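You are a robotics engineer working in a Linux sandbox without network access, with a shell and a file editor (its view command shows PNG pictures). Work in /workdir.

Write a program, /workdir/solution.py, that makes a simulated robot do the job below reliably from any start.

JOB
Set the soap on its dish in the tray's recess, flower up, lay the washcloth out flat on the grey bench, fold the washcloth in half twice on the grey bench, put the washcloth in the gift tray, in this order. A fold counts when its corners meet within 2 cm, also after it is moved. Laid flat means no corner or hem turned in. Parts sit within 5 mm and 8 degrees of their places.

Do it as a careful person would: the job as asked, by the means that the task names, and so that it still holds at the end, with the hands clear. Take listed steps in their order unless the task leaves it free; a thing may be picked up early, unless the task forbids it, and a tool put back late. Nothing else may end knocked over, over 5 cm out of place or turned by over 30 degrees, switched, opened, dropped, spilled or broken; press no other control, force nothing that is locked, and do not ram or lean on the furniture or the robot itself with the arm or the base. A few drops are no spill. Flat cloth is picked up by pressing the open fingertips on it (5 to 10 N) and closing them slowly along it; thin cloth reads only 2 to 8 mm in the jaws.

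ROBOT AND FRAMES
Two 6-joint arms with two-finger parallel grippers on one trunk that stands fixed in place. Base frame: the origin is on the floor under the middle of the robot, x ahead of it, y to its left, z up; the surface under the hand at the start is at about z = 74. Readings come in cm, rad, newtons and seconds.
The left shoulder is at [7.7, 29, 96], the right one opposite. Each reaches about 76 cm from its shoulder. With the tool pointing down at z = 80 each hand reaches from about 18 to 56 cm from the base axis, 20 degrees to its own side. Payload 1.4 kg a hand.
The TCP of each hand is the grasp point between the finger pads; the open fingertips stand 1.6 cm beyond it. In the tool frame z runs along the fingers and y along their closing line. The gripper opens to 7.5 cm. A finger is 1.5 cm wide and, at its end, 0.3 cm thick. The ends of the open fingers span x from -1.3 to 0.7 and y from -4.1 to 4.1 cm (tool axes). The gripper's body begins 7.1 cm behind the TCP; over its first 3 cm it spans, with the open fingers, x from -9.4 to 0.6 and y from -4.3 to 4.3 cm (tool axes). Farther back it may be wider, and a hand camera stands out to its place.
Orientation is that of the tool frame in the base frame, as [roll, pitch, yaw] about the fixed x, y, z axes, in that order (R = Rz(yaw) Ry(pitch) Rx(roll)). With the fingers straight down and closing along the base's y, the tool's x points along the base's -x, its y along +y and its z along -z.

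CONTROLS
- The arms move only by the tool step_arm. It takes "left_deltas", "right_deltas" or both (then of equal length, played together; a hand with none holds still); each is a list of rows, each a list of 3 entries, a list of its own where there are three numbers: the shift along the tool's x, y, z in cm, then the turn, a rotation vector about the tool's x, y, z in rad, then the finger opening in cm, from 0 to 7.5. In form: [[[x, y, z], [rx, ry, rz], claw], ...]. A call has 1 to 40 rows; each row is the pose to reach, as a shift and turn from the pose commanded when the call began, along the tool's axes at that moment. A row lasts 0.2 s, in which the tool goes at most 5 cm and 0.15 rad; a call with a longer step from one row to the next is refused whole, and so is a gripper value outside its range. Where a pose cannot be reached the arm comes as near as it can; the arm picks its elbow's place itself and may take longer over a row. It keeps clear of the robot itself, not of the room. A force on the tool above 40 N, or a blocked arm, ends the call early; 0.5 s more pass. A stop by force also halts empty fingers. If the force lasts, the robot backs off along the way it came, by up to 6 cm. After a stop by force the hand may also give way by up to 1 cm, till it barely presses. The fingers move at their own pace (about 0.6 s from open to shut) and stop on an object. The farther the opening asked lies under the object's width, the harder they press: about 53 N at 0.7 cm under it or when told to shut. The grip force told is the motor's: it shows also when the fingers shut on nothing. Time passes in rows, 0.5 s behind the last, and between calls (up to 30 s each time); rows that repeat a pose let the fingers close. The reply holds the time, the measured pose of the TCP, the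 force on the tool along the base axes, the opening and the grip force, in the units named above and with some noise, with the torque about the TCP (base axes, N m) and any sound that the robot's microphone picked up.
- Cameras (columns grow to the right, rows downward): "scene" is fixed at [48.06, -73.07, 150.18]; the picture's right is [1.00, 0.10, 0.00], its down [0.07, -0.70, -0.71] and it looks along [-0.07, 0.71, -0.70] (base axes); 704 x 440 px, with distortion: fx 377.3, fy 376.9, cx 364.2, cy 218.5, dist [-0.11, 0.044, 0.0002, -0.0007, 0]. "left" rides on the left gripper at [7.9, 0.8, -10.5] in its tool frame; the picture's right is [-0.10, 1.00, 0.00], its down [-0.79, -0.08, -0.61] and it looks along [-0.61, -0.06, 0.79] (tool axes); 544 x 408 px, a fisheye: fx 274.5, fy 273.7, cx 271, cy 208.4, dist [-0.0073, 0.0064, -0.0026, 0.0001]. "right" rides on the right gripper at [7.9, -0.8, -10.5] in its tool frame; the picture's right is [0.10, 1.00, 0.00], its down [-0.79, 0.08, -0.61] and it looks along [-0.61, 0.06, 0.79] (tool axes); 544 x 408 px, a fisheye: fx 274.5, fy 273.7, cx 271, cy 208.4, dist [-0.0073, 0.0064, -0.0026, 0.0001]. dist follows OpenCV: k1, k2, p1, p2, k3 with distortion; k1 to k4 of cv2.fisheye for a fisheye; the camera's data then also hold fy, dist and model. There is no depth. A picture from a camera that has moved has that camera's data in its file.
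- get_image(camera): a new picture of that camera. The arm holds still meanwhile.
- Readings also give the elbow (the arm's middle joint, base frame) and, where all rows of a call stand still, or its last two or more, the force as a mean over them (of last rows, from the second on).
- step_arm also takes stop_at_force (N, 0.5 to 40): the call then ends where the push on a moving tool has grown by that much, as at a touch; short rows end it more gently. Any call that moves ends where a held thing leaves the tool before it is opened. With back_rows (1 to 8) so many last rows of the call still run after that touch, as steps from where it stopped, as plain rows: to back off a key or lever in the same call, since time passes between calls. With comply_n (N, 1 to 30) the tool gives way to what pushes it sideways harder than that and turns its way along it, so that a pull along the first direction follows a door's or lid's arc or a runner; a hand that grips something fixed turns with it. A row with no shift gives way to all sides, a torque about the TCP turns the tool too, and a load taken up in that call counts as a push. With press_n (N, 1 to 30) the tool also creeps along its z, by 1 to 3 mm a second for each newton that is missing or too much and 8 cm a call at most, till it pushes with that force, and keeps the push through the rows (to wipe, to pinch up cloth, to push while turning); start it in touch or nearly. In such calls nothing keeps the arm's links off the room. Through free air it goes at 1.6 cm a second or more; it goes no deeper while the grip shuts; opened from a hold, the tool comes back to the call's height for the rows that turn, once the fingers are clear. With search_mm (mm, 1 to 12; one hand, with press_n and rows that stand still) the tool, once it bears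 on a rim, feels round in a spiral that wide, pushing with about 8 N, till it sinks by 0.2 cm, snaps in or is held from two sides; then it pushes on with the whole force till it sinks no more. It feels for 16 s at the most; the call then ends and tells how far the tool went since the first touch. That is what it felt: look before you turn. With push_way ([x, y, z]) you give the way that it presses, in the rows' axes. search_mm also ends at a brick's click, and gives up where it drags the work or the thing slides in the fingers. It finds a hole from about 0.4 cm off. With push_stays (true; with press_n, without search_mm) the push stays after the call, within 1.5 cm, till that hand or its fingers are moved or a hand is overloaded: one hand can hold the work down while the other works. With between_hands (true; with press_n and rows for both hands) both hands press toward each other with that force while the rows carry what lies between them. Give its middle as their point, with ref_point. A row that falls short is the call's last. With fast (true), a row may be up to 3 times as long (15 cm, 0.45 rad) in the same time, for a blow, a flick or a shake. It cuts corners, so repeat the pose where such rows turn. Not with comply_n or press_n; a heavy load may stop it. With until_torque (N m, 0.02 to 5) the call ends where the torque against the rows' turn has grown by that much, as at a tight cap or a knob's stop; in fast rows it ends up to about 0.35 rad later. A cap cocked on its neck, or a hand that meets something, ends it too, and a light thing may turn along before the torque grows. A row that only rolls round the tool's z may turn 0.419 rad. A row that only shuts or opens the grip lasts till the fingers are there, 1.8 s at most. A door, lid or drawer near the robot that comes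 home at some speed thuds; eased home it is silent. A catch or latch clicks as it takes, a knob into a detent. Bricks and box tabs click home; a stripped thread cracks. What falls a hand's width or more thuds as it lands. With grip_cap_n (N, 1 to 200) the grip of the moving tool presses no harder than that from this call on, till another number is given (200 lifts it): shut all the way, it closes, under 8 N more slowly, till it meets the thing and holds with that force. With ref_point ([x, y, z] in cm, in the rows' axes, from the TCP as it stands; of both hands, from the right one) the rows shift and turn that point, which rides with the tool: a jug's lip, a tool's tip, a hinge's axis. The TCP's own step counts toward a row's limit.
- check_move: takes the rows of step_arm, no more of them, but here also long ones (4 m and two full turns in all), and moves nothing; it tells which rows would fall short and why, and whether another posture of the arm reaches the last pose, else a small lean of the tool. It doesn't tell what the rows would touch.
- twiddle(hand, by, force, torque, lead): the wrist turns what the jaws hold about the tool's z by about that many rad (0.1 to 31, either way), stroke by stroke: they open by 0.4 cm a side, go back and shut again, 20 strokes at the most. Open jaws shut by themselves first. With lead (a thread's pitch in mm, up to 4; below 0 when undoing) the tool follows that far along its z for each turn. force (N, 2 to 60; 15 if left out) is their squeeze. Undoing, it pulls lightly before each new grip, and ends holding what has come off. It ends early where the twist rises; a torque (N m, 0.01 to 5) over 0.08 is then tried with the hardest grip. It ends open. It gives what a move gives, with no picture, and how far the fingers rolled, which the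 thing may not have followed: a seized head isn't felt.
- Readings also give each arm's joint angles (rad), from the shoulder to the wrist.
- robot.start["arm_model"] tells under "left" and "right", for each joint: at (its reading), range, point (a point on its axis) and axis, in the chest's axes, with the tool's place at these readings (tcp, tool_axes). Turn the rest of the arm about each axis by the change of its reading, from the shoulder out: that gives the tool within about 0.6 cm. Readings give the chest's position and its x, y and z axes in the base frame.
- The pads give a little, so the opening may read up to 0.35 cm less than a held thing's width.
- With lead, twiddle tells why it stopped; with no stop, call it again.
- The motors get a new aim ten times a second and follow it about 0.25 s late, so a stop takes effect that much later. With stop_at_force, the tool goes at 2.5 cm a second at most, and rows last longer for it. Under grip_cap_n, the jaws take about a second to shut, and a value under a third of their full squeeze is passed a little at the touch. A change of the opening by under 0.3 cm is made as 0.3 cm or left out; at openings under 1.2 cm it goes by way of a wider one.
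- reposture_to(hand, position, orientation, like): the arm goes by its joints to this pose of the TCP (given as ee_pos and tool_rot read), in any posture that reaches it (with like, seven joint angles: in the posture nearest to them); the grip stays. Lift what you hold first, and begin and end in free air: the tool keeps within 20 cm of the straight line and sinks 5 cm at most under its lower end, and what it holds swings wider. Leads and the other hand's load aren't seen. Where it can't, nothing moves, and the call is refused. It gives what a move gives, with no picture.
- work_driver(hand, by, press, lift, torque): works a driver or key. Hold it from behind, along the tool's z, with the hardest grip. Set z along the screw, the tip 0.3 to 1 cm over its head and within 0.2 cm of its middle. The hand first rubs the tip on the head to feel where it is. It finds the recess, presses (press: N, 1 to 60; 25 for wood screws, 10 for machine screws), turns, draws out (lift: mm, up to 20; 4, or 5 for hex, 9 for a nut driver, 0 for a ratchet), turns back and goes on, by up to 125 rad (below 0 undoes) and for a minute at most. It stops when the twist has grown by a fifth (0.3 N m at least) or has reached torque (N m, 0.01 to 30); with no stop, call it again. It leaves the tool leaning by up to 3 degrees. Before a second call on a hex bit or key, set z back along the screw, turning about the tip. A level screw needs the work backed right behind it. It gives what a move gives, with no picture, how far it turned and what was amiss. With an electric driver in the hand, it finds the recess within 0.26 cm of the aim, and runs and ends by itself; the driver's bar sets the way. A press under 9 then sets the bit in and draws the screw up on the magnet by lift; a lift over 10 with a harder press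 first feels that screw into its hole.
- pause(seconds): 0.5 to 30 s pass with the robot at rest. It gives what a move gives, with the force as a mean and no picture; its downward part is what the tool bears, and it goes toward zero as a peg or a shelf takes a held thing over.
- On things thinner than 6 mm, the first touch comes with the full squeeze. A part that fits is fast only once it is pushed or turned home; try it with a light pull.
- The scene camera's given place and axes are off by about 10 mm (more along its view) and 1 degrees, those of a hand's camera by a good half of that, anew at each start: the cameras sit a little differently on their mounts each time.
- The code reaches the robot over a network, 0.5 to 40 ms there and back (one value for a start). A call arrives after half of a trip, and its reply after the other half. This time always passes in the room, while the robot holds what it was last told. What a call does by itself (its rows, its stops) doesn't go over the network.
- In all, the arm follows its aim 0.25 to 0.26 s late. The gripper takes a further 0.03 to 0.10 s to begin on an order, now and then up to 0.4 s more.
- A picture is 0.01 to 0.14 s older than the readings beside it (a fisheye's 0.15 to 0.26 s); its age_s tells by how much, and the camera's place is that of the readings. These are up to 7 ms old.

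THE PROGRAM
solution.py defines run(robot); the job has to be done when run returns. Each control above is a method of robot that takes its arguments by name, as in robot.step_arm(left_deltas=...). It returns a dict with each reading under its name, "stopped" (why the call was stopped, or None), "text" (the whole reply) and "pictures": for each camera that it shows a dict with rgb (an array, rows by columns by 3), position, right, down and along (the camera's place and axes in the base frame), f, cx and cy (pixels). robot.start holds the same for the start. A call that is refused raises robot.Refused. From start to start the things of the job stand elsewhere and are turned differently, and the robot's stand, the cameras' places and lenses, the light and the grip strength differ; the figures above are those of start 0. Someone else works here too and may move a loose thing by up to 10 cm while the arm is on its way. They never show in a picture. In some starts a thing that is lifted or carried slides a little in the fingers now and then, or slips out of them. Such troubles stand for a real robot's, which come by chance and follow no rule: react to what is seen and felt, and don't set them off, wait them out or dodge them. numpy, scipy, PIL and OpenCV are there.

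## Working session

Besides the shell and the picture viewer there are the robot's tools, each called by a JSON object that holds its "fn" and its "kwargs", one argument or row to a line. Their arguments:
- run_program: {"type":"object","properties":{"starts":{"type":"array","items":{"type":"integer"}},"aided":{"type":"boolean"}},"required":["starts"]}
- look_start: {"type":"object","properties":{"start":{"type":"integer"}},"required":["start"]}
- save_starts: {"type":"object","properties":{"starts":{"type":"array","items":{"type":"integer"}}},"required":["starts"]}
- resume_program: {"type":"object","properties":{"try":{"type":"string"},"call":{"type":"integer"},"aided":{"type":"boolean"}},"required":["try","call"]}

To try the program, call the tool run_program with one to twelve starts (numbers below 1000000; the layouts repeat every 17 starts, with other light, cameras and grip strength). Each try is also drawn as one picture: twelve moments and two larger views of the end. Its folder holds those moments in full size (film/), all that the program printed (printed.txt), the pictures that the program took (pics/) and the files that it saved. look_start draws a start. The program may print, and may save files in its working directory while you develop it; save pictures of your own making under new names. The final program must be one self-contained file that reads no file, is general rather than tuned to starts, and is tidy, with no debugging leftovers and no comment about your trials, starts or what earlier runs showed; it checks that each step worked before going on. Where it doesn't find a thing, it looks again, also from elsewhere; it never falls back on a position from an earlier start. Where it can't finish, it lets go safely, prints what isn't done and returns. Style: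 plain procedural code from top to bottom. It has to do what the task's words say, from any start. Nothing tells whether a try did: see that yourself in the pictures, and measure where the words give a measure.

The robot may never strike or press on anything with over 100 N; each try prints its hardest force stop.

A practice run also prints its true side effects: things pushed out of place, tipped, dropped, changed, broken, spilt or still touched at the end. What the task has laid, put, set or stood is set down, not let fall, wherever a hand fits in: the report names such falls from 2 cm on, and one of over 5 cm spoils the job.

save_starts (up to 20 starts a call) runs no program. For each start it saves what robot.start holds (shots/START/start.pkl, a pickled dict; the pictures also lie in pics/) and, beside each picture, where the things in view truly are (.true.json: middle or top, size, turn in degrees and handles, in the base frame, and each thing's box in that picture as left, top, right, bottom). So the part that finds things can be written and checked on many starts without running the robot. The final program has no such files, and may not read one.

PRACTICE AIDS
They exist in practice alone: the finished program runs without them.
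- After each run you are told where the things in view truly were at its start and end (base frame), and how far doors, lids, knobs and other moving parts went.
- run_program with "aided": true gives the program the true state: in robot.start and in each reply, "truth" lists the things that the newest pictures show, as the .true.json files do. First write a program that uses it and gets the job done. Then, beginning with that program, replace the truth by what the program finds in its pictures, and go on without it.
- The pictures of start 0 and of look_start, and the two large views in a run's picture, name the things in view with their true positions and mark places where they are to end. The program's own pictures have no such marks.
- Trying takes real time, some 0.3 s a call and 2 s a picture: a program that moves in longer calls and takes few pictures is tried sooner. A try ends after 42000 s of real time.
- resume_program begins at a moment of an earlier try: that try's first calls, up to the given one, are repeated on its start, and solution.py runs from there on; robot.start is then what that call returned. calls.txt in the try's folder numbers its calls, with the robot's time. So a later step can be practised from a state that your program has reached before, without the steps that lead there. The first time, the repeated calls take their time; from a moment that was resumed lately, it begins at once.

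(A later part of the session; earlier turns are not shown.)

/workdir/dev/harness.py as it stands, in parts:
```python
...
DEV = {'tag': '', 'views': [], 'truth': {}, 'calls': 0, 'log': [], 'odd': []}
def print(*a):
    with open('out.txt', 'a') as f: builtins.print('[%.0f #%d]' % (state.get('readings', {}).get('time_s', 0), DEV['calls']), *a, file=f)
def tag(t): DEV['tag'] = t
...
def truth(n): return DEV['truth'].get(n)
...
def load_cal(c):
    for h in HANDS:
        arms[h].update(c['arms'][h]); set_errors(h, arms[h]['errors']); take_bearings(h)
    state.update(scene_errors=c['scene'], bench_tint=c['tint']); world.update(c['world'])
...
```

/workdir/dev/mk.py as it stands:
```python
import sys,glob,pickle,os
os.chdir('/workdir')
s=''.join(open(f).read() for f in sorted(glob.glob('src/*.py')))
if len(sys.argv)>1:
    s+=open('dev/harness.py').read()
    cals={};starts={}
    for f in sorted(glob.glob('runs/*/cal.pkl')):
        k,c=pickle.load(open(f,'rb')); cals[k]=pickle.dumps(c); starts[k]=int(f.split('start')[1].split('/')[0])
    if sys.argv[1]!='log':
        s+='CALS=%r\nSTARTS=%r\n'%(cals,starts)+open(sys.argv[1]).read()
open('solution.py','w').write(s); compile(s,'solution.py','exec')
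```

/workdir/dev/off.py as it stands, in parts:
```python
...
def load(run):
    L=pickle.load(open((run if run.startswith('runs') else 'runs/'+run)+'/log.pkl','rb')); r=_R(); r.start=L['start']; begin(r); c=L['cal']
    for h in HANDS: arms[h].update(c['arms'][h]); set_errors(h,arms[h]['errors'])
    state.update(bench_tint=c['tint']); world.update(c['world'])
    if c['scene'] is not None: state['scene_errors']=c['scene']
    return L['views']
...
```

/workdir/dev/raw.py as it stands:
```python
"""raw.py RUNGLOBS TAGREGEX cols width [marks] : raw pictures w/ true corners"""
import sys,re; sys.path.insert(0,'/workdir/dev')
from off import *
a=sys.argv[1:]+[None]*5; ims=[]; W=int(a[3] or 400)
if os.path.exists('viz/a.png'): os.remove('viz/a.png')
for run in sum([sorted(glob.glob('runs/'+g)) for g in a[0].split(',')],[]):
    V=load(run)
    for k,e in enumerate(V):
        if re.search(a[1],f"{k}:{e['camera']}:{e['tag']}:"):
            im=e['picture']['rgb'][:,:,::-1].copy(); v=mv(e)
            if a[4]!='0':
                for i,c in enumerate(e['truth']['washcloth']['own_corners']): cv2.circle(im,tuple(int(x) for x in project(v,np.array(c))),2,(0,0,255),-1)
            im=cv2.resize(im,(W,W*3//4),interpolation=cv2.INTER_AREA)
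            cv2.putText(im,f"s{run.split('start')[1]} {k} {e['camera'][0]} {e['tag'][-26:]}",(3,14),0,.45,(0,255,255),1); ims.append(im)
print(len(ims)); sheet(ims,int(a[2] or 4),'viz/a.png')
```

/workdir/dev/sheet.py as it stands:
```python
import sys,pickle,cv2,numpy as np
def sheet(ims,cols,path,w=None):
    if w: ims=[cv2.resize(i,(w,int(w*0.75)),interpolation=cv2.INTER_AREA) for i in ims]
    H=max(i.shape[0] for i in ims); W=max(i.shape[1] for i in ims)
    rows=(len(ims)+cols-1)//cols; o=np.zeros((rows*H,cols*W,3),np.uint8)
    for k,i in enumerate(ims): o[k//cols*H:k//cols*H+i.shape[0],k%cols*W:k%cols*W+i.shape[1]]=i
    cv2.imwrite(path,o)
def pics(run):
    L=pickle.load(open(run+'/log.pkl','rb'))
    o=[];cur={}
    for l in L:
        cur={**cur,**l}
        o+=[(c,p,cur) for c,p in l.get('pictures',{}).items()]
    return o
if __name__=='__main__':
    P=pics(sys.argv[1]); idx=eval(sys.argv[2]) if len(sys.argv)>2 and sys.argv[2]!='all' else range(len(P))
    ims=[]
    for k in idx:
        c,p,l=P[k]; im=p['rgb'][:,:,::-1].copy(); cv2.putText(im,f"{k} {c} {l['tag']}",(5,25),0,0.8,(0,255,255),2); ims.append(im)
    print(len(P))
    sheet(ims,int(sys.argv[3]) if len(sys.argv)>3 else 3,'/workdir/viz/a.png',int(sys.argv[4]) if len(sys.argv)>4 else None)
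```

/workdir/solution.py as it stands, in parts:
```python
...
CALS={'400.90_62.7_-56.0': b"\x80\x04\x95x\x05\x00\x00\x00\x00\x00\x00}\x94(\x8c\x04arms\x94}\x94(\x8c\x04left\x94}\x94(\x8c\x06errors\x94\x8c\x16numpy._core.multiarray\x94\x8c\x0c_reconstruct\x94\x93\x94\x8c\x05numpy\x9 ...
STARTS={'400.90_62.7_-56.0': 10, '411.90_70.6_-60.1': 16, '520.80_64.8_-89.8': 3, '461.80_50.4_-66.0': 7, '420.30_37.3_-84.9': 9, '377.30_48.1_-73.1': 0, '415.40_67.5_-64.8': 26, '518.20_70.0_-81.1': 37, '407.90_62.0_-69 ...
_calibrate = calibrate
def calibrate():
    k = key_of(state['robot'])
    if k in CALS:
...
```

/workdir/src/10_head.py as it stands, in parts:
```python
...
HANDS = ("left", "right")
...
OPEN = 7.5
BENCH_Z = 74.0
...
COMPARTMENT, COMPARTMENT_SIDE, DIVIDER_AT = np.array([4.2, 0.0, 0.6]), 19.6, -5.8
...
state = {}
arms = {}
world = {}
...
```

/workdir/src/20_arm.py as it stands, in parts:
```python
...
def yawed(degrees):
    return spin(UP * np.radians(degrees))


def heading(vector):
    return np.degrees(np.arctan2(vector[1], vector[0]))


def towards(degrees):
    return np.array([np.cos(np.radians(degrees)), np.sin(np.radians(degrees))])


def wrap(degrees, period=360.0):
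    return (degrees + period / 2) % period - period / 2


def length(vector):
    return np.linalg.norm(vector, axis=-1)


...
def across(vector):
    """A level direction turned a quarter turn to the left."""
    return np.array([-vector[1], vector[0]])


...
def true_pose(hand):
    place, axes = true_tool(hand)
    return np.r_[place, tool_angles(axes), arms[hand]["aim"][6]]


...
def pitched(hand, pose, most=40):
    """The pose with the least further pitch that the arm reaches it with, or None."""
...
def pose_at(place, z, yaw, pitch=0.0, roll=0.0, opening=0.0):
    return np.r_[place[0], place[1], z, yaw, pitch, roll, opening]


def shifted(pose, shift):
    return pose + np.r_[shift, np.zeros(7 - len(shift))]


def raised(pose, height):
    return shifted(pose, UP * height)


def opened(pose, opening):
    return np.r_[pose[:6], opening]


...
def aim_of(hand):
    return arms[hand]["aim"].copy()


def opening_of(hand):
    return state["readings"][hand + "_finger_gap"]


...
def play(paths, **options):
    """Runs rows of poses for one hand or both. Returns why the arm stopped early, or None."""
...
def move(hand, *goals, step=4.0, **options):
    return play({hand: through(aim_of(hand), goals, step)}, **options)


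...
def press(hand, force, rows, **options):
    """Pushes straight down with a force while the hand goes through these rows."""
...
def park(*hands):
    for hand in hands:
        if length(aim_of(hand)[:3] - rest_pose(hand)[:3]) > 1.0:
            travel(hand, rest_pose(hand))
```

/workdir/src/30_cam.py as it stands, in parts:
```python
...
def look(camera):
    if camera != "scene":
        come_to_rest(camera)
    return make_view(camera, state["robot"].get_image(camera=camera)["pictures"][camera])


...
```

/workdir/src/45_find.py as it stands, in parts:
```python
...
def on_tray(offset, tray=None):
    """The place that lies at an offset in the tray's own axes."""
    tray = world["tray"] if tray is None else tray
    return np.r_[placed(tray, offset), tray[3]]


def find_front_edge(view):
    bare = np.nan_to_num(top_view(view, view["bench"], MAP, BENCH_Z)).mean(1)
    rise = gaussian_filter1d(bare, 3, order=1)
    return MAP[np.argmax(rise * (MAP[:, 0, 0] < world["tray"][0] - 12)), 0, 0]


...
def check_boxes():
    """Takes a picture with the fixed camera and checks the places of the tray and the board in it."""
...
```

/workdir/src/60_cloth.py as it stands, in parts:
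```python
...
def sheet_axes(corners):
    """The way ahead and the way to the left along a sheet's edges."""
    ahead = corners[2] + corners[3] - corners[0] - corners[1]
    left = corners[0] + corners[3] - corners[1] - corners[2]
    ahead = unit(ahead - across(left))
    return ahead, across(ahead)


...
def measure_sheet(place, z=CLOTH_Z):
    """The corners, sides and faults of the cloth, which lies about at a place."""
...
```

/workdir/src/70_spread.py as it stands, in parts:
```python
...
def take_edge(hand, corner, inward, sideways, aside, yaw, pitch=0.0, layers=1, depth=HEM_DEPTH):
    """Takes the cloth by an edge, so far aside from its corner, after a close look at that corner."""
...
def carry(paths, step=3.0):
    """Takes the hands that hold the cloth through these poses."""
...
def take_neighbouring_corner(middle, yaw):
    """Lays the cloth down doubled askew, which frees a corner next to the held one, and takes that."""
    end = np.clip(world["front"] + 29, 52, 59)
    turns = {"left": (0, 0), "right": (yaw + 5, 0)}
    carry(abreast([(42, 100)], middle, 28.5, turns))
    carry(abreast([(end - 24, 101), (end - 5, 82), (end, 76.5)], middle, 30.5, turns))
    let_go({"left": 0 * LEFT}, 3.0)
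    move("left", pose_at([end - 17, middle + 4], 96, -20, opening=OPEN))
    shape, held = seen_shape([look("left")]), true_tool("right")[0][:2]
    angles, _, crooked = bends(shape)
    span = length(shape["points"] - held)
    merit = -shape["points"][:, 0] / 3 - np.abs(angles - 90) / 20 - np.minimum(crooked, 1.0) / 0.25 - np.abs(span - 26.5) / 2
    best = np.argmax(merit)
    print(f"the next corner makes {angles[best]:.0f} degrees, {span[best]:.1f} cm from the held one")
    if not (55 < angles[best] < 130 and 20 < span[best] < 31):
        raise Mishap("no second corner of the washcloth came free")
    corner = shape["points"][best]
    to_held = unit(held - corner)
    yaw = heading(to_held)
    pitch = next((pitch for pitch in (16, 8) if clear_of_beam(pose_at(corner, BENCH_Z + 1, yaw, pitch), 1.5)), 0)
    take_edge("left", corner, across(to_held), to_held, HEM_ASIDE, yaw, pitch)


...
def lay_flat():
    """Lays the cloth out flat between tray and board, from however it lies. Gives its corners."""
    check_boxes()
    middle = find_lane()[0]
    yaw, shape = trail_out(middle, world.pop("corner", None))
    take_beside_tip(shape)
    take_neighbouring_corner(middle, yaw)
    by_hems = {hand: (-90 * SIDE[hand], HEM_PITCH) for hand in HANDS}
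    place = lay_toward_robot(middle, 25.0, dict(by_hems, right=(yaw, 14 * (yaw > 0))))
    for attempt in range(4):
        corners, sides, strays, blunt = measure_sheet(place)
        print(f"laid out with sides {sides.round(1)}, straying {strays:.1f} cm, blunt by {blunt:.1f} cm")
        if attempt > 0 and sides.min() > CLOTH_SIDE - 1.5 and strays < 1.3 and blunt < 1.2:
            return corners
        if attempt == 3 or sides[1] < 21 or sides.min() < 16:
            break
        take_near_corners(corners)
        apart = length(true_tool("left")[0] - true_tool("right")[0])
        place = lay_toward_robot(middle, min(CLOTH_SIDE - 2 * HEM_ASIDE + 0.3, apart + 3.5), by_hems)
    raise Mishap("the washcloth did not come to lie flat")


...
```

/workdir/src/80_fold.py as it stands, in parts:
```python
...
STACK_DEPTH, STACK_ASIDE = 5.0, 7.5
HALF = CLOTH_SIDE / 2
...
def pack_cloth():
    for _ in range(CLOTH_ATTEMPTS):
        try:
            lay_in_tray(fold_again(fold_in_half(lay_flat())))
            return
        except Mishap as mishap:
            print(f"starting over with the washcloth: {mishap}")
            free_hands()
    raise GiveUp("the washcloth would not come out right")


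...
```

```bash
cd /workdir; for s in 0 2 3 6 7 8; do echo "== $s"; grep -E 'trails|next corner|laid out|folded|laid in|FOLDED|INTRAY|starting over|Trace|Error|STOPPED' runs/017_start$s/out.txt | sed -e 's/the cloth trails/tr/; s/starting over with the washcloth/XX/; s/with sides//; s/straying/st/; s/ cm//g; s/blunt by/bl/; s/the next corner makes/nc/; s/from the held one//; s/ #[0-9]*\]/]/' | cut -c1-110 | tr '\n' '|'; echo; done
```

```text
== 0
[15] STOPPED  stopped in row 9 (left hand): the held thing left the tool; the commanded pose is now the measur|[37] STOPPED  stopped in row 1 (left hand): the held thing left the tool; the commanded pose is now the measur|[223] tr 31.6|[245] nc 94 degrees, 24.2 |[280] laid out  [29.7 29.2 29.  30. ], st 0.5, bl 0.6|[329] laid out  [29.8 30.2 29.3 30.2], st 0.6, bl 0.8|[389] folded once  [15.  30.2 14.5 30.7], st 0.8, bl 1.2|[452] folded twice  [16.4 15.3 15.1 15.6], st 0.7, bl 1.1|[452] FOLDED [[-0.6, -0.7, 0.6], [-0.2, -0.3, 1.3], [-0.7, 0.6, 2.1]] spread 1.3|[528] laid in  [12.7 14.7 10.1 15.6], st 0.9, bl 1.2|[528] mishap the folded washcloth does not lie neatly in the tray|[528] INTRAY [[-1.2, -1.1, 0.6], [-0.0, 0.2, 1.1], [-0.5, 1.7, 2.0]] spread 2.79 ok False|[543] XX: again|[600] tr 9.7|[668] tr 34.6|[690] nc 134 degrees, 27.3 |[690] XX: no second corner of the washcloth came free|
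== 2
[148] tr 31.2|[173] nc 94 degrees, 25.3 |[206] laid out  [29.8 29.2 29.1 30.3], st 0.7, bl 0.5|[254] laid out  [29.9 29.6 29.4 30.2], st 0.5, bl 0.5|[313] folded once  [14.8 30.2 14.6 31.4], st 1.1, bl 1.6|[378] folded twice  [15.9 14.9 15.5 15.9], st 0.4, bl 0.7|[378] FOLDED [[-0.6, -0.9, 0.6], [0.2, -0.9, 1.2], [-0.5, -0.0, 2.1]] spread 1.14|[449] laid in  [16.4 15.6 14.7 15.1], st 0.4, bl 0.7|[449] INTRAY [[-0.3, 1.0, 0.6], [0.2, 0.5, 1.1], [0.3, 3.1, 2.0]] spread 3.11 ok True|[464] XX: again|[506] tr 29.9|[570] tr 24.0|[630] tr 29.2|[688] tr 26.7|[741] XX: the washcloth would not hang from a corner|
== 3
[201] tr 33.9|[224] nc 95 degrees, 24.8 |[258] laid out  [29.5 28.2 28.3 29.8], st 0.8, bl 0.5|[305] laid out  [29.7 29.3 29.3 29.9], st 0.6, bl 0.5|[362] folded once  [15.  29.6 15.  30.4], st 0.9, bl 1.3|[425] folded twice  [15.8 14.9 15.2 15.9], st 0.4, bl 0.7|[425] FOLDED [[0.1, -0.4, 0.6], [-0.1, -0.8, 1.2], [-0.3, 0.3, 2.2]] spread 1.12|[498] laid in  [16.1 14.8 14.1 16.2], st 0.4, bl 0.6|[498] INTRAY [[-0.5, -1.3, 0.2], [-0.5, -1.2, 0.8], [-0.7, -0.1, 1.9]] spread 1.36 ok True|[513] XX: again|[557] tr 16.9|[618] tr 31.5|[642] nc 95 degrees, 23.4 |[676] laid out  [29.8 27.7 22.2 30. ], st 1.8, bl 0.4|[724] laid out  [29.9 29.7 24.2 30. ], st 1.2, bl 0.4|[772] laid out  [29.5 29.  28.6 30. ], st 0.5, bl 0.4|[803] XX: the right hand did not get hold of the washcloth's edge|
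== 6
[138] tr 31.6|[176] nc 97 degrees, 23.5 |[211] laid out  [29.8 29.2 29.  29.9], st 0.7, bl 0.7|[258] laid out  [29.6 29.8 29.6 30.1], st 0.6, bl 0.7|[317] folded once  [15.1 29.9 14.9 30.3], st 0.7, bl 0.8|[382] folded twice  [15.6 14.7 14.7 15.7], st 0.4, bl 0.7|[382] FOLDED [[-0.3, -0.7, 0.6], [-0.6, -0.8, 1.2], [-1.8, 0.4, 2.3]] spread 1.84|[474] laid in  [13.8 14.7 11.3 16.7], st 0.5, bl 0.7|[474] mishap the folded washcloth does not lie neatly in the tray|[474] INTRAY [[-0.7, -2.0, 0.0], [-0.8, -2.0, 0.6], [-1.6, -0.8, 2.0]] spread 2.16 ok False|[488] XX: again|[535] tr 15.1|[598] tr 30.5|[623] XX: the left hand did not get hold of the washcloth|[677] tr 30.3|[704] nc 114 degrees, 27.0 |[738] laid out  [21.1 29.6 25.1 29.2], st 0.7, bl 0.4|[785] laid out  [21.1 30.4 27.6 29.5], st 2.1, bl 0.4|[833] laid out  [21.5 30.6 28.5 29.5], st 0.8, bl 0.4|[880] laid out  [21.8 30.6 29.7 29.6], st 2.1, bl 0.4|[880] XX: the washcloth did not come to lie flat|
== 7
[46] STOPPED set_into_tray stopped in row 1 (right hand): the held thing left the tool; the commanded pose is |[66] STOPPED set_into_tray stopped in row 4 (right hand): the held thing left the tool; the commanded pose is |[219] tr 35.6|[243] nc 94 degrees, 26.2 |[277] laid out  [29.5 28.8 28.8 30.2], st 0.7, bl 0.5|[326] laid out  [29.7 29.8 29.3 30. ], st 0.5, bl 0.6|[384] folded once  [14.7 30.1 14.9 30.5], st 0.5, bl 0.7|[446] folded twice  [16.5 14.9 14.6 16.5], st 0.5, bl 0.8|[446] FOLDED [[0.2, -0.4, 0.6], [-0.4, -2.3, 1.2], [-0.7, -0.9, 1.7]] spread 2.38|[544] XX: the right hand did not get hold of the washcloth's edge|[580] tr 15.1|[641] tr 25.4|[706] tr 33.2|[733] nc 95 degrees, 25.4 |[769] laid out  [29.4 29.4 29.7 30. ], st 0.5, bl 0.6|[817] laid out  [30.2 29.5 29.7 30. ], st 0.8, bl 0.6|[875] folded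 once  [15.2 30.  14.9 30.4], st 0.6, bl 1.0|[938] folded twice  [16.1 15.1 14.9 15.6], st 0.5, bl 0.7|[938] FOLDED [[-0.7, -0.8, 0.3], [-0.8, -0.9, 1.5], [-1.8, -0.3, 2.2]] spread 1.8|[1010] laid in  [16.1 15.  15.3 15.9], st 0.9, bl 1.0|[1010] INTRAY [[-0.9, -1.0, 0.3], [-0.6, -0.3, 1.2], [-1.5, 0.5, 2.0]] spread 1.65 ok True|
== 8
[224] tr 33.7|[248] nc 94 degrees, 25.9 |[265] XX: the left hand did not get hold of the washcloth's edge|[318] tr 32.0|[341] nc 89 degrees, 26.3 |[374] laid out  [28.7 29.3  1.9 38.3], st 0.5, bl 0.6|[374] XX: the washcloth did not come to lie flat|[412] tr 30.7|[435] nc 101 degrees, 24.6 |[467] laid out  [21.5 23.7  7.  39.5], st 6.3, bl 0.0|[467] XX: the washcloth did not come to lie flat|[504] tr 31.0|[532] nc 141 degrees, 24.2 |[532] XX: no second corner of the washcloth came free|[584] tr 28.6|[646] tr 25.0|[707] tr 26.6|[772] tr 28.3|[820] XX: the washcloth would not hang from a corner|
```

```bash
cd /workdir && cat > dev/s2.sh <<'E'
r=$1; shift; for s in "$@"; do echo "== $s"; grep -E 'trails|next corner|laid out|folded|laid in|FOLDED|INTRAY|starting over|Trace|Error|STOPPED|stopped|done|corners lie' runs/${r}_start$s/out.txt | sed -e 's/the cloth trails/tr/; s/starting over with the washcloth/XX/; s/with sides//; s/straying/st/; s/ cm//g; s/blunt by/bl/; s/the next corner makes/nc/; s/from the held one//; s/ #[0-9]*\]/]/' | cut -c1-110 | tr '\n' '|'; echo; done
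E
sh dev/s2.sh 017 9 10 11 12 14 15
```

```text
== 9
[176] tr 34.0|[206] nc 95 degrees, 24.9 |[240] laid out  [29.6 28.9 29.1 29.8], st 0.7, bl 0.5|[289] laid out  [29.7 29.6 29.4 29.8], st 0.6, bl 0.4|[348] folded once  [14.8 30.  14.6 31.1], st 0.8, bl 1.2|[412] folded twice  [15.6 15.1 15.2 16. ], st 0.5, bl 0.7|[412] FOLDED [[-0.8, -0.9, 0.6], [-0.6, -1.1, 1.7], [-0.7, -0.0, 2.1]] spread 1.25|[486] laid in  [15.5 14.9 14.2 16. ], st 1.1, bl 0.6|[486] INTRAY [[0.1, -1.5, 0.0], [0.7, -1.3, 0.9], [1.7, 1.4, 1.8]] spread 3.31 ok True|[500] XX: again|[544] tr 36.3|[557] XX: the washcloth slipped from the fingers|[607] tr 36.1|[629] nc 138 degrees, 27.8 |[629] XX: no second corner of the washcloth came free|[681] tr 25.2|[743] tr 32.0|[765] nc 89 degrees, 26.7 |[799] laid out  [28.8 28.7 29.4 29.8], st 0.6, bl 0.5|[848] laid out  [29.6 29.5 29.6 29.9], st 0.6, bl 0.4|[905] folded once  [15.4 30.3 14.8 30.7], st 0.6, bl 0.9|[968] folded twice  [16.4 14.  15.9 15.5], st 0.5, bl 0.8|[968] FOLDED [[-0.2, -0.4, 0.5], [0.3, -0.9, 1.1], [0.3, 0.4, 1.8]] spread 1.3|[1041] laid in  [16.2 14.5 16.  16.3], st 0.8, bl 1.2|[1041] INTRAY [[0.2, -1.8, 0.0], [1.6, -0.8, 1.0], [2.2, 0.8, 1.8]] spread 3.28 ok True|[1062] all done|
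== 10
[46] STOPPED set_into_tray stopped in row 12 (right hand): the held thing left the tool; the commanded pose is|[195] tr 33.1|[219] nc 121 degrees, 24.3 |[254] laid out  [29.4 29.1 30.  30. ], st 0.8, bl 0.6|[303] laid out  [29.3 29.6 29.6 30. ], st 0.6, bl 0.5|[362] folded once  [14.8 29.9 15.  30.9], st 0.7, bl 1.0|[426] folded twice  [15.8 15.  15.  16.1], st 0.5, bl 0.8|[426] FOLDED [[0.4, -0.5, 0.8], [-0.5, -1.0, 1.2], [-0.9, 0.3, 2.1]] spread 1.53|[497] laid in  [15.9 15.2 14.5 15.9], st 0.5, bl 0.7|[497] INTRAY [[0.1, -0.7, 0.5], [-0.6, -0.5, 1.1], [-0.1, 2.8, 2.0]] spread 3.5 ok True|[512] XX: again|[555] tr 25.5|[632] tr 24.4|[693] tr 32.2|[716] nc 97 degrees, 22.0 |[750] laid out  [30.  26.7 30.  16.2], st 2.9, bl 0.6|[799] laid out  [29.9 28.1 21.7 28.9], st 2.8, bl 0.5|[848] laid out  [30.  29.5 28.7 30.1], st 0.7, bl 0.5|[906] folded once  [14.6 30.  14.8 30.6], st 0.7, bl 0.8|[971] folded twice  [15.9 14.8 14.8 15.9], st 0.5, bl 0.7|[971] FOLDED [[0.5, -0.5, 0.7], [-0.3, -0.8, 1.6], [-0.5, 0.4, 2.1]] spread 1.35|[1045] laid in  [15.8 15.1 14.7 15.8], st 0.4, bl 0.7|[1045] INTRAY [[0.7, -0.8, 0.5], [0.2, -0.8, 1.1], [0.2, 1.3, 2.1]] spread 2.14 ok True|[1066] all done|
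== 11
[175] tr 33.8|[199] nc 96 degrees, 26.2 |[233] laid out  [29.7 28.8 28.8 29.8], st 0.7, bl 0.4|[281] laid out  [29.8 29.6 29.6 29.9], st 0.6, bl 0.6|[339] folded once  [14.7 29.7 14.8 30.7], st 0.7, bl 1.0|[403] folded twice  [15.8 14.4 14.9 15.5], st 0.5, bl 0.7|[403] FOLDED [[-0.3, -0.7, 0.6], [-0.5, -0.7, 1.3], [-1.1, 0.2, 2.0]] spread 1.2|[473] laid in  [16.1 15.2 14.5 15.9], st 0.6, bl 0.9|[473] INTRAY [[-0.9, -1.0, 0.5], [-0.8, -0.5, 1.2], [-0.6, 1.8, 1.9]] spread 2.8 ok True|[486] XX: again|[530] tr 17.9|[589] tr 24.8|[651] tr 28.0|[718] tr 26.6|[767] XX: the washcloth would not hang from a corner|[778] all done|
== 12
[220] tr 20.1|[285] tr 33.1|[309] nc 142 degrees, 22.3 |[309] XX: no second corner of the washcloth came free|[468] XX: no corner of the washcloth could be taken|[605] XX: no corner of the washcloth could be taken|[736] XX: no corner of the washcloth could be taken|[742] all done|
== 14
[233] tr 34.5|[256] nc 93 degrees, 26.4 |[290] laid out  [29.4 29.  29.1 29.9], st 1.0, bl 0.4|[338] laid out  [29.9 29.7 29.4 29.9], st 0.9, bl 0.4|[397] folded once  [14.9 30.3 14.8 30.9], st 0.5, bl 0.9|[463] folded twice  [15.9 15.2 15.2 15.7], st 0.4, bl 0.7|[463] FOLDED [[-0.3, -0.7, 0.6], [-0.2, -0.4, 1.4], [-0.4, 0.8, 2.1]] spread 1.5|[536] laid in  [16.4 15.2 14.9 15.9], st 0.6, bl 0.8|[536] mishap the folded washcloth does not lie neatly in the tray|[536] INTRAY [[-0.9, -0.3, 1.8], [-0.5, 0.4, 1.7], [-0.4, 1.8, 2.1]] spread 2.12 ok False|[549] XX: again|[598] tr 10.7|[658] tr 26.4|[719] tr 31.9|[742] nc 135 degrees, 24.3 |[742] XX: no second corner of the washcloth came free|[765] all done|
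== 15
[151] tr 33.2|[175] nc 139 degrees, 26.0 |[175] XX: no second corner of the washcloth came free|[232] tr 33.6|[255] nc 151 degrees, 25.6 |[255] XX: no second corner of the washcloth came free|[305] tr 22.6|[366] tr 31.9|[393] nc 119 degrees, 30.9 |[427] laid out  [12.1 31.  27.3 29.8], st 2.0, bl 0.5|[427] XX: the washcloth did not come to lie flat|[465] tr 28.7|[526] tr 30.5|[548] nc 122 degrees, 24.6 |[582] laid out  [29.5 29.3 29.6 30. ], st 0.6, bl 0.6|[631] laid out  [29.7 29.9 29.9 30.1], st 0.4, bl 0.6|[689] folded once  [15.  30.  14.8 30.1], st 0.7, bl 1.1|[754] folded twice  [15.7 15.1 15.  15.7], st 0.5, bl 0.7|[754] FOLDED [[-0.8, -0.8, 0.8], [-0.5, -0.8, 1.4], [-1.1, 0.4, 2.2]] spread 1.34|[826] laid in  [15.8 14.9 14.4 16. ], st 0.4, bl 0.7|[826] INTRAY [[-1.1, -1.1, 0.6], [-0.6, -0.6, 1.1], [-0.7, 1.3, 2.1]] spread 2.47 ok True|[848] all done|
```

```bash
cd /workdir; cat > dev/b12.py <<'E'
import sys; sys.path.insert(0,'/workdir/dev')
from off import *
np.set_printoptions(precision=1,floatmode='fixed',sign=' ')
own=lambda e:np.array(e['truth']['washcloth']['own_corners'])
for run in sorted(glob.glob('runs/'+sys.argv[1])):
    V=load(run); L=pickle.load(open(run+'/log.pkl','rb'))['log']
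    ks=[k for k,e in enumerate(V) if e['who'].endswith('fold_in_half>take_edge') and not V[k-1]['who'].endswith('fold_in_half>take_edge')]
    for k0,kn in zip(ks,ks[1:]+[len(V)]):
        C=own(V[k0]); near=np.argsort(C[:,0])[:2]; far=np.argsort(C[:,0])[2:]
        B,Cc=near[np.argsort(C[near,1])]; A,D=far[np.argsort(C[far,1])]; O=[A,B,Cc,D]
        kb=[k for k in range(k0,kn) if V[k]['tag']=='before_pat']
        if len(kb)<4: continue
        def rel(k,yaw): P=own(V[k])[O]; return (P[1:,:2]-P[0,:2])@yawed(yaw)[:2,:2]
        g=[]
        for n,t,r in L:
            if V[kb[2]]['call']<n<V[kb[3]]['call'] and t.endswith('scoop') and r['right_finger_gap']<1.8 and (not g or n>g[-1][0]+2): state['readings']=r; g.append((n,true_pose('right'),r['right_finger_gap']))
        p=g[-1][1]; k=max(k for k in range(k0,kn) if V[k]['call']<g[-1][0]); P=own(V[k])[O]
        ty=world['tray'][3]
        print(f"{run[9:]:7} n{len(g)} gap{g[-1][2]} p{p[4]:.0f} grip-A{(p[:2]-P[0,:2])@yawed(p[3])[:2,:2]} turn{ty-p[3]:.0f} y: pre{rel(kb[2],p[3])[:,1]} pat{rel(k,p[3])[:,1]} laid{rel(kb[3],ty)[:,1]} pat{rel(kb[3]+1,ty)[:,1]} | x: {rel(k,p[3])[:,0]} laid{rel(kb[3],ty)[:,0]} pat{rel(kb[3]+1,ty)[:,0]} z{own(V[kb[3]])[O,2]-74.6}")
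E
python3 dev/b12.py '017*'
```

```text
start0  n1 gap1.26 p25 grip-A[-6.0  4.6] turn-3 y: pre[-0.6 -0.2  0.6] pat[-0.7 -0.3  0.5] laid[-1.1  0.1  1.7] pat[-1.1  0.2  1.7] | x: [-0.5 -0.2 -0.7] laid[-1.2 -0.1 -0.4] pat[-1.2 -0.0 -0.5] z[ 0.3  0.8  1.3  2.2]
start10 n1 gap1.33 p-2 grip-A[-7.3  4.3] turn-4 y: pre[-0.5 -1.0  0.4] pat[-0.5 -1.0  0.3] laid[-0.7 -0.5  2.8] pat[-0.7 -0.5  2.8] | x: [ 0.4 -0.5 -0.9] laid[ 0.0 -0.7 -0.2] pat[ 0.1 -0.6 -0.1] z[ 0.3  0.8  1.4  2.2]
start10 n1 gap1.33 p-2 grip-A[-7.4  4.2] turn1 y: pre[-0.6 -0.9  0.4] pat[-0.5 -0.8  0.4] laid[-0.7 -0.8  1.3] pat[-0.8 -0.8  1.3] | x: [ 0.5 -0.3 -0.5] laid[ 0.7  0.2  0.2] pat[ 0.7  0.2  0.2] z[ 0.3  0.8  1.4  2.5]
start11 n1 gap1.37 p0 grip-A[-7.5  3.8] turn9 y: pre[-0.7 -0.7  0.2] pat[-0.7 -0.7  0.2] laid[-1.0 -0.5  1.8] pat[-1.0 -0.5  1.8] | x: [-0.3 -0.5 -1.1] laid[-0.9 -0.9 -0.7] pat[-0.9 -0.8 -0.6] z[ 0.3  0.8  1.4  2.2]
start14 n1 gap1.39 p8 grip-A[-7.4  4.6] turn9 y: pre[-0.7 -0.4  0.9] pat[-0.7 -0.4  0.8] laid[-0.4  0.1  1.8] pat[-0.3  0.4  1.8] | x: [-0.3 -0.2 -0.4] laid[-0.9 -0.4 -0.4] pat[-0.9 -0.5 -0.4] z[ 0.3  2.2  2.1  2.4]
start15 n1 gap1.36 p-1 grip-A[-7.7  4.2] turn-9 y: pre[-0.8 -0.8  0.5] pat[-0.8 -0.8  0.4] laid[-1.1 -0.5  1.4] pat[-1.1 -0.6  1.3] | x: [-0.8 -0.5 -1.1] laid[-1.1 -0.6 -0.7] pat[-1.1 -0.6 -0.7] z[ 0.3  0.9  1.3  2.4]
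start2  n1 gap1.26 p-1 grip-A[-7.5  4.0] turn3 y: pre[-0.9 -0.9 -0.0] pat[-0.9 -0.9 -0.0] laid[ 0.9  0.5  3.2] pat[ 1.0  0.5  3.1] | x: [-0.6  0.2 -0.5] laid[-0.3  0.3  0.3] pat[-0.3  0.2  0.3] z[ 0.3  0.9  1.4  2.5]
start3  n1 gap1.26 p-1 grip-A[-7.5  3.6] turn-15 y: pre[-0.5 -0.8  0.3] pat[-0.4 -0.8  0.3] laid[-1.2 -1.1  0.0] pat[-1.3 -1.2 -0.1] | x: [ 0.1 -0.1 -0.3] laid[-0.5 -0.5 -0.6] pat[-0.5 -0.5 -0.7] z[ 0.3  0.5  1.1  2.4]
start6  n2 gap1.22 p30 grip-A[-6.3  4.1] turn15 y: pre[-0.8 -0.8  0.3] pat[-1.0 -1.0  0.1] laid[-2.0 -2.0 -0.8] pat[-2.0 -2.0 -0.8] | x: [-0.4 -0.5 -1.3] laid[-0.7 -0.8 -1.6] pat[-0.7 -0.8 -1.6] z[ 0.3  0.3  0.9  2.3]
start7  n1 gap1.3 p-0 grip-A[-7.7  4.1] turn-0 y: pre[-0.8 -0.9 -0.2] pat[-0.8 -0.9 -0.3] laid[-1.0 -0.3  0.6] pat[-1.0 -0.3  0.5] | x: [-0.7 -0.8 -1.8] laid[-0.9 -0.6 -1.5] pat[-0.9 -0.6 -1.5] z[ 0.3  0.6  1.5  2.3]
start9  n1 gap1.06 p-1 grip-A[-7.3  3.7] turn2 y: pre[-0.9 -1.0  0.1] pat[-0.9 -1.1 -0.0] laid[-1.5 -1.4  1.6] pat[-1.5 -1.3  1.4] | x: [-0.8 -0.6 -0.7] laid[ 0.0  0.6  1.5] pat[ 0.1  0.7  1.7] z[ 0.3  0.3  1.1  2.2]
start9  n1 gap1.06 p-1 grip-A[-7.2  3.8] turn4 y: pre[-0.4 -0.9  0.5] pat[-0.4 -0.9  0.4] laid[-1.8 -0.8  0.9] pat[-1.8 -0.8  0.8] | x: [-0.2  0.3  0.3] laid[ 0.2  1.6  2.1] pat[ 0.2  1.6  2.2] z[ 0.3  0.3  1.2  2.1]
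```

```bash
cd /workdir && python3 dev/raw.py '017_start2,017_start9,017_start10,017_start11,017_start3' 'tray_p[12]:|right:lay_in_tray:' 5 380 0
```

```text
13
```

View /workdir/viz/a.png

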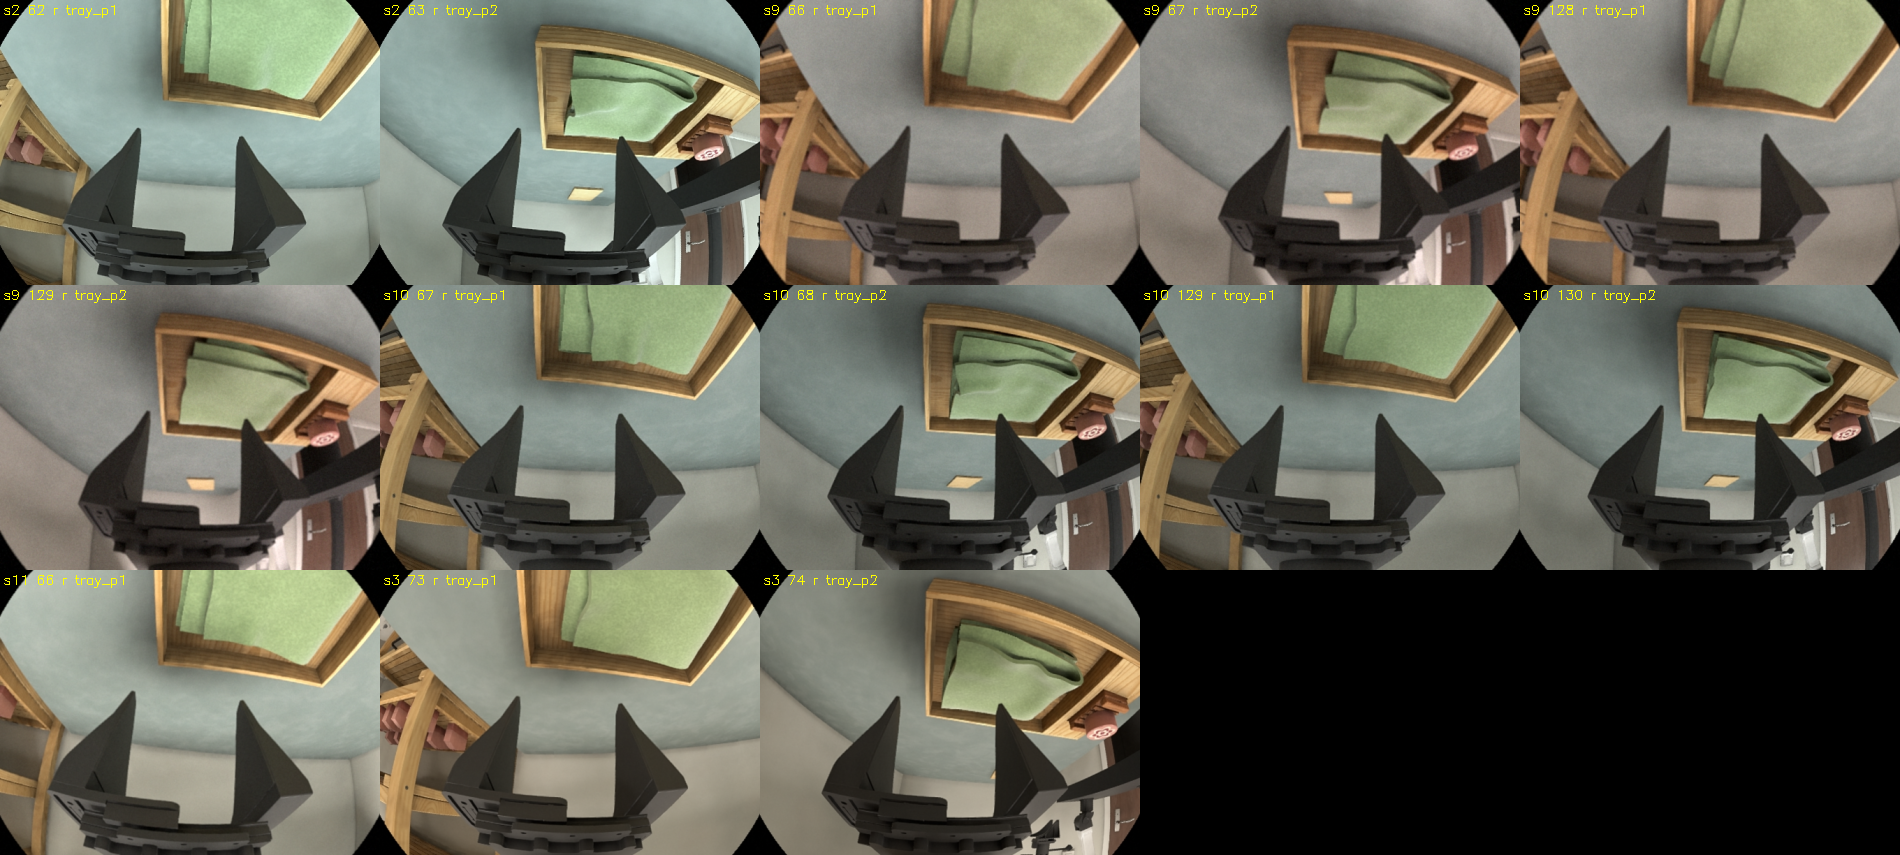

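```bash
cd /workdir && python3 - <<'E'
import glob,re,ast,numpy as np
np.set_printoptions(precision=1,floatmode='fixed',sign=' ')
for f in sorted(glob.glob('runs/016*/out.txt')):
    for l in open(f):
        m=re.search(r'TRANSPORT (\d) (\w+) (\S+) (\S+) (\w+) (\d) pitch (\S+) gap (\S+) before (\[\[.*?\]\]) after (\[\[.*?\]\])',l)
        if m:
            b,a=np.array(ast.literal_eval(m[9])),np.array(ast.literal_eval(m[10]))
            print(f[14:16],m[1],'as',m[3],'d',m[4],m[5],m[6],'p',m[7],'g',m[8],'y',b[:,1],'dy',(a-b)[:,1],'dx',(a-b)[:,0])
E
grep -n "FOLDED" runs/017_start10/out.txt runs/017_start2/out.txt; grep -n "" runs/017_start2/calls.txt | sed -n 232,262p | cut -c1-100
```

```text
0/ 9 as 7.0 d 4.5 press 3 p 22.0 g 0.95 y [-0.9 -1.4  0.6] dy [-0.6  0.2  0.1] dx [ 0.9  0.9  1.3]
2/ 9 as 7.0 d 4.5 press 3 p 0.0 g 0.98 y [-0.4 -0.2  1.4] dy [-0.4 -0.4 -1.1] dx [-0.5 -0.4 -0.3]
4/ 0 as 3.5 d 4.5 roll 0 p 2.0 g 0.82 y [-0.6 -2.6 -1.1] dy [ 1.3  1.3  1.2] dx [ 0.7  0.4  0.6]
4/ 1 as 6.0 d 5.5 press 0 p 16.0 g 1.13 y [ 0.7 -1.3  0.1] dy [-1.1 -1.2 -1.7] dx [-1.4 -1.4 -1.9]
4/ 2 as 6.0 d 5.5 roll 0 p 0.0 g 1.25 y [-0.7 -2.7 -1.7] dy [-1.3 -0.4 -0.4] dx [-1.8 -2.0 -1.8]
4/ 9 as 7.0 d 4.5 press 3 p 0.0 g 1.01 y [-2.0 -3.1 -2.1] dy [ 0.7  1.2  1.9] dx [-0.5 -0.4  0.0]
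5/ 0 as 8.0 d 4.5 plain 3 p 0.0 g 1.1 y [-0.5 -2.1 -0.7] dy [-0.8  0.3  0.3] dx [ 0.0  0.3  0.6]
5/ 1 as 6.0 d 5.5 plain 3 p 0.0 g 1.08 y [-1.3 -1.8 -0.4] dy [ 0.2 -0.3  0.0] dx [ 0.3 -0.2  0.0]
5/ 2 as 8.0 d 4.5 plain 0 p 0.0 g 1.03 y [-1.2 -2.2 -0.5] dy [-0.1  0.7  0.8] dx [ 0.1  0.1  0.0]
5/ 3 as 3.5 d 4.5 roll 0 p 0.0 g 0.95 y [-1.3 -1.5  0.3] dy [-2.5 -2.3 -2.4] dx [-2.3 -2.2 -2.3]
5/ 9 as 7.0 d 4.5 press 3 p 0.0 g 1.04 y [-3.8 -3.8 -2.1] dy [ 3.2  1.6  1.2] dx [ 0.5  0.4  0.1]
6/ 0 as 6.0 d 4.5 plain 3 p 0.0 g 0.81 y [-2.4 -0.6 -1.3] dy [ 0.6  0.0  1.1] dx [ 0.7  0.6  0.7]
6/ 1 as 8.0 d 3.5 press 0 p 0.0 g 0.81 y [-1.8 -0.6 -0.2] dy [-10.6 -11.4 -11.3] dx [-0.3 -0.7  0.2]
6/ 0 as 3.5 d 3.5 rollpress 0 p 0.0 g 0.74 y [-1.0 -1.4 -0.6] dy [ 1.4  0.5  0.6] dx [ 0.9  0.8  1.3]
6/ 1 as 6.0 d 4.5 roll 3 p 0.0 g 1.15 y [ 0.4 -0.9 -0.0] dy [ 0.9  1.8  2.3] dx [ 1.5  1.4  1.7]
6/ 9 as 7.0 d 4.5 press 3 p 30.0 g 1.55 y [ 2.0  1.5  2.8] dy [-0.2  0.7  1.1] dx [ 0.3  0.5  0.7]
8/ 0 as 8.0 d 4.5 press 3 p 0.0 g 0.93 y [-2.2 -0.3 -0.5] dy [ 0.7 -0.2  0.7] dx [ 0.8  0.4  1.1]
8/ 1 as 8.0 d 3.5 press 0 p 0.0 g 0.78 y [-1.5 -0.5  0.2] dy [ 0.7  0.1  0.7] dx [ 0.1  0.4  0.7]
8/ 2 as 6.0 d 5.5 press 3 p 0.0 g 1.15 y [-0.9 -0.3  0.9] dy [-0.2 -0.2 -0.3] dx [ 0.5  0.4  0.1]
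8/ 3 as 6.0 d 4.5 roll 3 p 0.0 g 1.12 y [-1.1 -0.5  0.6] dy [-0.7 -0.9 -0.8] dx [-0.7 -0.8 -0.4]
8/ 4 as 8.0 d 5.5 roll 3 p 0.0 g 0.96 y [-1.8 -1.4 -0.2] dy [ 0.0 -0.3 -0.2] dx [ 0.1 -0.2  0.1]
8/ 9 as 7.0 d 4.5 press 3 p 26.0 g 1.02 y [-1.8 -1.7 -0.4] dy [ 0.2 -0.6  0.3] dx [-0.7 -0.9 -0.7]
runs/017_start10/out.txt:40:[426 #262] FOLDED [[0.4, -0.5, 0.8], [-0.5, -1.0, 1.2], [-0.9, 0.3, 2.1]] spread 1.53
runs/017_start10/out.txt:76:[971 #555] FOLDED [[0.5, -0.5, 0.7], [-0.3, -0.8, 1.6], [-0.5, 0.4, 2.1]] spread 1.35
runs/017_start2/out.txt:35:[378 #234] FOLDED [[-0.6, -0.9, 0.6], [0.2, -0.9, 1.2], [-0.5, -0.0, 2.1]] spread 1.14
232:232 376.6 s get_image
233:233 377.6 s pause
234:234 377.6 s get_image
235:235 379.9 s step_arm
236:236 382.8 s step_arm
237:237 383.9 s pause
238:238 383.9 s get_image
239:239 386.1 s step_arm
240:240 387.1 s pause
241:241 387.1 s get_image
242:242 390.5 s step_arm
243:243 391.5 s pause
244:244 391.5 s get_image
245:245 394.5 s step_arm
246:246 395.5 s pause
247:247 395.5 s get_image
248:248 400.3 s step_arm
249:249 402.4 s step_arm
250:250 402.5 s get_image
251:251 407.2 s step_arm
252:252 408.9 s step_arm
253:253 409.9 s pause
254:254 410.0 s get_image
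255:255 414.6 s step_arm
256:256 415.4 s step_arm
257:257 416.7 s step_arm
258:258 417.4 s step_arm
259:259 422.6 s step_arm
260:260 423.5 s step_arm
261:261 428.0 s step_arm
262:262 430.6 s step_arm
```

```bash
cd /workdir && cat > dev/r1.py <<'E'
START = 2
def resume(robot):
    k = next(k for k, s in STARTS.items() if s == START); load_cal(pickle.loads(CALS[k]))
    world['tray'][3] = wrap(world['tray'][3], 180); world['front'] = find_front_edge(look('scene'))
    for h in HANDS: arms[h]['aim'][6] = OPEN
    DEV['order'] = np.argsort(own()[:, 2])
def own(): return np.array(truth('washcloth')['own_corners'])
def rel(ahead):
    C = own()[DEV['order']]; return np.c_[(C[1:, :2] - C[0, :2]) @ np.c_[ahead, across(ahead)], C[1:, 2] - C[0, 2]].round(1).tolist()
def spread_xy():
    C = own()[:, :2]; return round(length(C[:, None] - C).max(), 2)
def shot(name, cams=('right',)):
    tag(name)
    for c in cams: look(c)
    p = true_pose('right'); print(name, 'gap', opening_of('right'), 'z', p[2].round(1), 'corners from hand', ((own()[DEV['order']] - p[:3]) @ yawed(p[3])).round(1).tolist())
E
cat dev/r1.py > dev/r1a.py; cat >> dev/r1a.py <<'E'
_lift = lift_off
def exp(robot):
    global lift_off
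    resume(robot)
    corners = measure_sheet(own()[:, :2].mean(0) + [-7, 7], BENCH_Z + 1.0)[0]
    ahead, left = sheet_axes(corners); print('before', rel(ahead))
    park(*HANDS); check_boxes()
    middle = on_tray(COMPARTMENT)
    tray_ahead, tray_left = towards(middle[3]), across(towards(middle[3]))
    end = middle[:2] + (HALF / 2 - STACK_ASIDE) * tray_ahead - (HALF / 2 - STACK_DEPTH - 0.3) * tray_left
    last = pitched("right", pose_at(end, middle[2] + 2.0, middle[3], roll=8))
    def lift(hand, h, step=1.0):
        shot('closed'); _lift(hand, h, step); shot('lifted')
    lift_off = lift
    take_edge("right", corners[2], left, -ahead, STACK_ASIDE, heading(ahead), last[4], layers=4, depth=STACK_DEPTH)
    lift_off = _lift
    pose, hang = aim_of("right"), HALF + 1 - STACK_DEPTH
    carry({'right': [shifted(pose, np.r_[2 * left, 5])]}, step=1.8); shot('up5')
    carry({'right': [pose_at(pose[:2] + 5 * left, 94, pose[3], pose[4])]}, step=1.8); shot('hang', ('right', 'scene'))
    path = [pose_at(end + (hang + 3) * tray_left, z, middle[3], last[4]) for z in (94, middle[2] + hang + 1.5)]
    carry({"right": path}, step=1.8); shot('over')
    arc = [pose_at(end + (hang + 3) * (1 - sine) * tray_left, last[2] + (hang - 1) * cosine, middle[3], last[4], 8 * sine)
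           for cosine, sine in map(towards, (20, 40, 60, 75, 90))]
    for i, a in enumerate(arc):
        carry({"right": [a]}, step=1.5); shot('arc%d' % i)
    press("right", 8, [aim_of("right")] * 8); shot('pressed')
    for gap in (2, 3.5, 5.2):
        g0 = aim_of('right')[6]; play({'right': [opened(shifted(aim_of('right'), -tray_left * (gap - g0) / 2), gap)] * 3}); shot('open%.0f' % gap)
    move('right', raised(aim_of('right'), 3), step=2); shot('up3')
    move('right', raised(aim_of('right'), 4), step=2); shot('up7')
    print('after', rel(tray_ahead), spread_xy())
E
python3 dev/mk.py dev/r1a.py
```

```text
(no output)
```

{"fn": "resume_program", "kwargs": {
  "try": "017_start2",
  "call": 249,
  "aided": true
}}

```text
start 2: the program ran to its end; ended at 472 s after 65 calls; force stops 0; side effects: none; picture: runs/018_start2/film.png
truly, at the start (base frame, cm): wooden gift tray middle [38.8, -30.9, 75.7], turned -178.0 degrees; soap dish middle [24.8, 25.7, 75.2], turned 171.0 degrees; round soap middle [33.9, 10.5, 75.2], turned 24.0 degrees; washcloth middle [37.7, -4.8, 76.4], its own corners [[40.6, 1.1, 74.3], [31.8, -4.0, 74.3], [34.0, -20.1, 74.3], [43.7, 1.4, 74.3]], 31% lying open; grey bench top [58.5, -3.5, 74.0], turned -90.0 degrees; gift tray top [43.0, -30.7, 74.6], turned -178.0 degrees; dish board middle [37.6, 27.9, 74.4], turned -90.0 degrees
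truly, at the end (base frame, cm): wooden gift tray middle [38.9, -30.7, 75.7], turned -178.0 degrees; soap dish middle [28.7, -30.8, 78.0], turned -178.0 degrees; round soap middle [28.5, -30.9, 79.9], turned 25.0 degrees; washcloth middle [42.9, -33.1, 76.2], its own corners [[48.9, -38.7, 78.6], [49.4, -39.9, 78.1], [49.0, -39.5, 77.4], [48.9, -40.6, 78.2]], 25% lying open; grey bench top [58.5, -3.5, 74.0], turned -90.0 degrees; gift tray top [43.1, -30.6, 74.6], turned -178.0 degrees; dish board middle [37.6, 27.9, 74.4], turned -90.0 degrees
```

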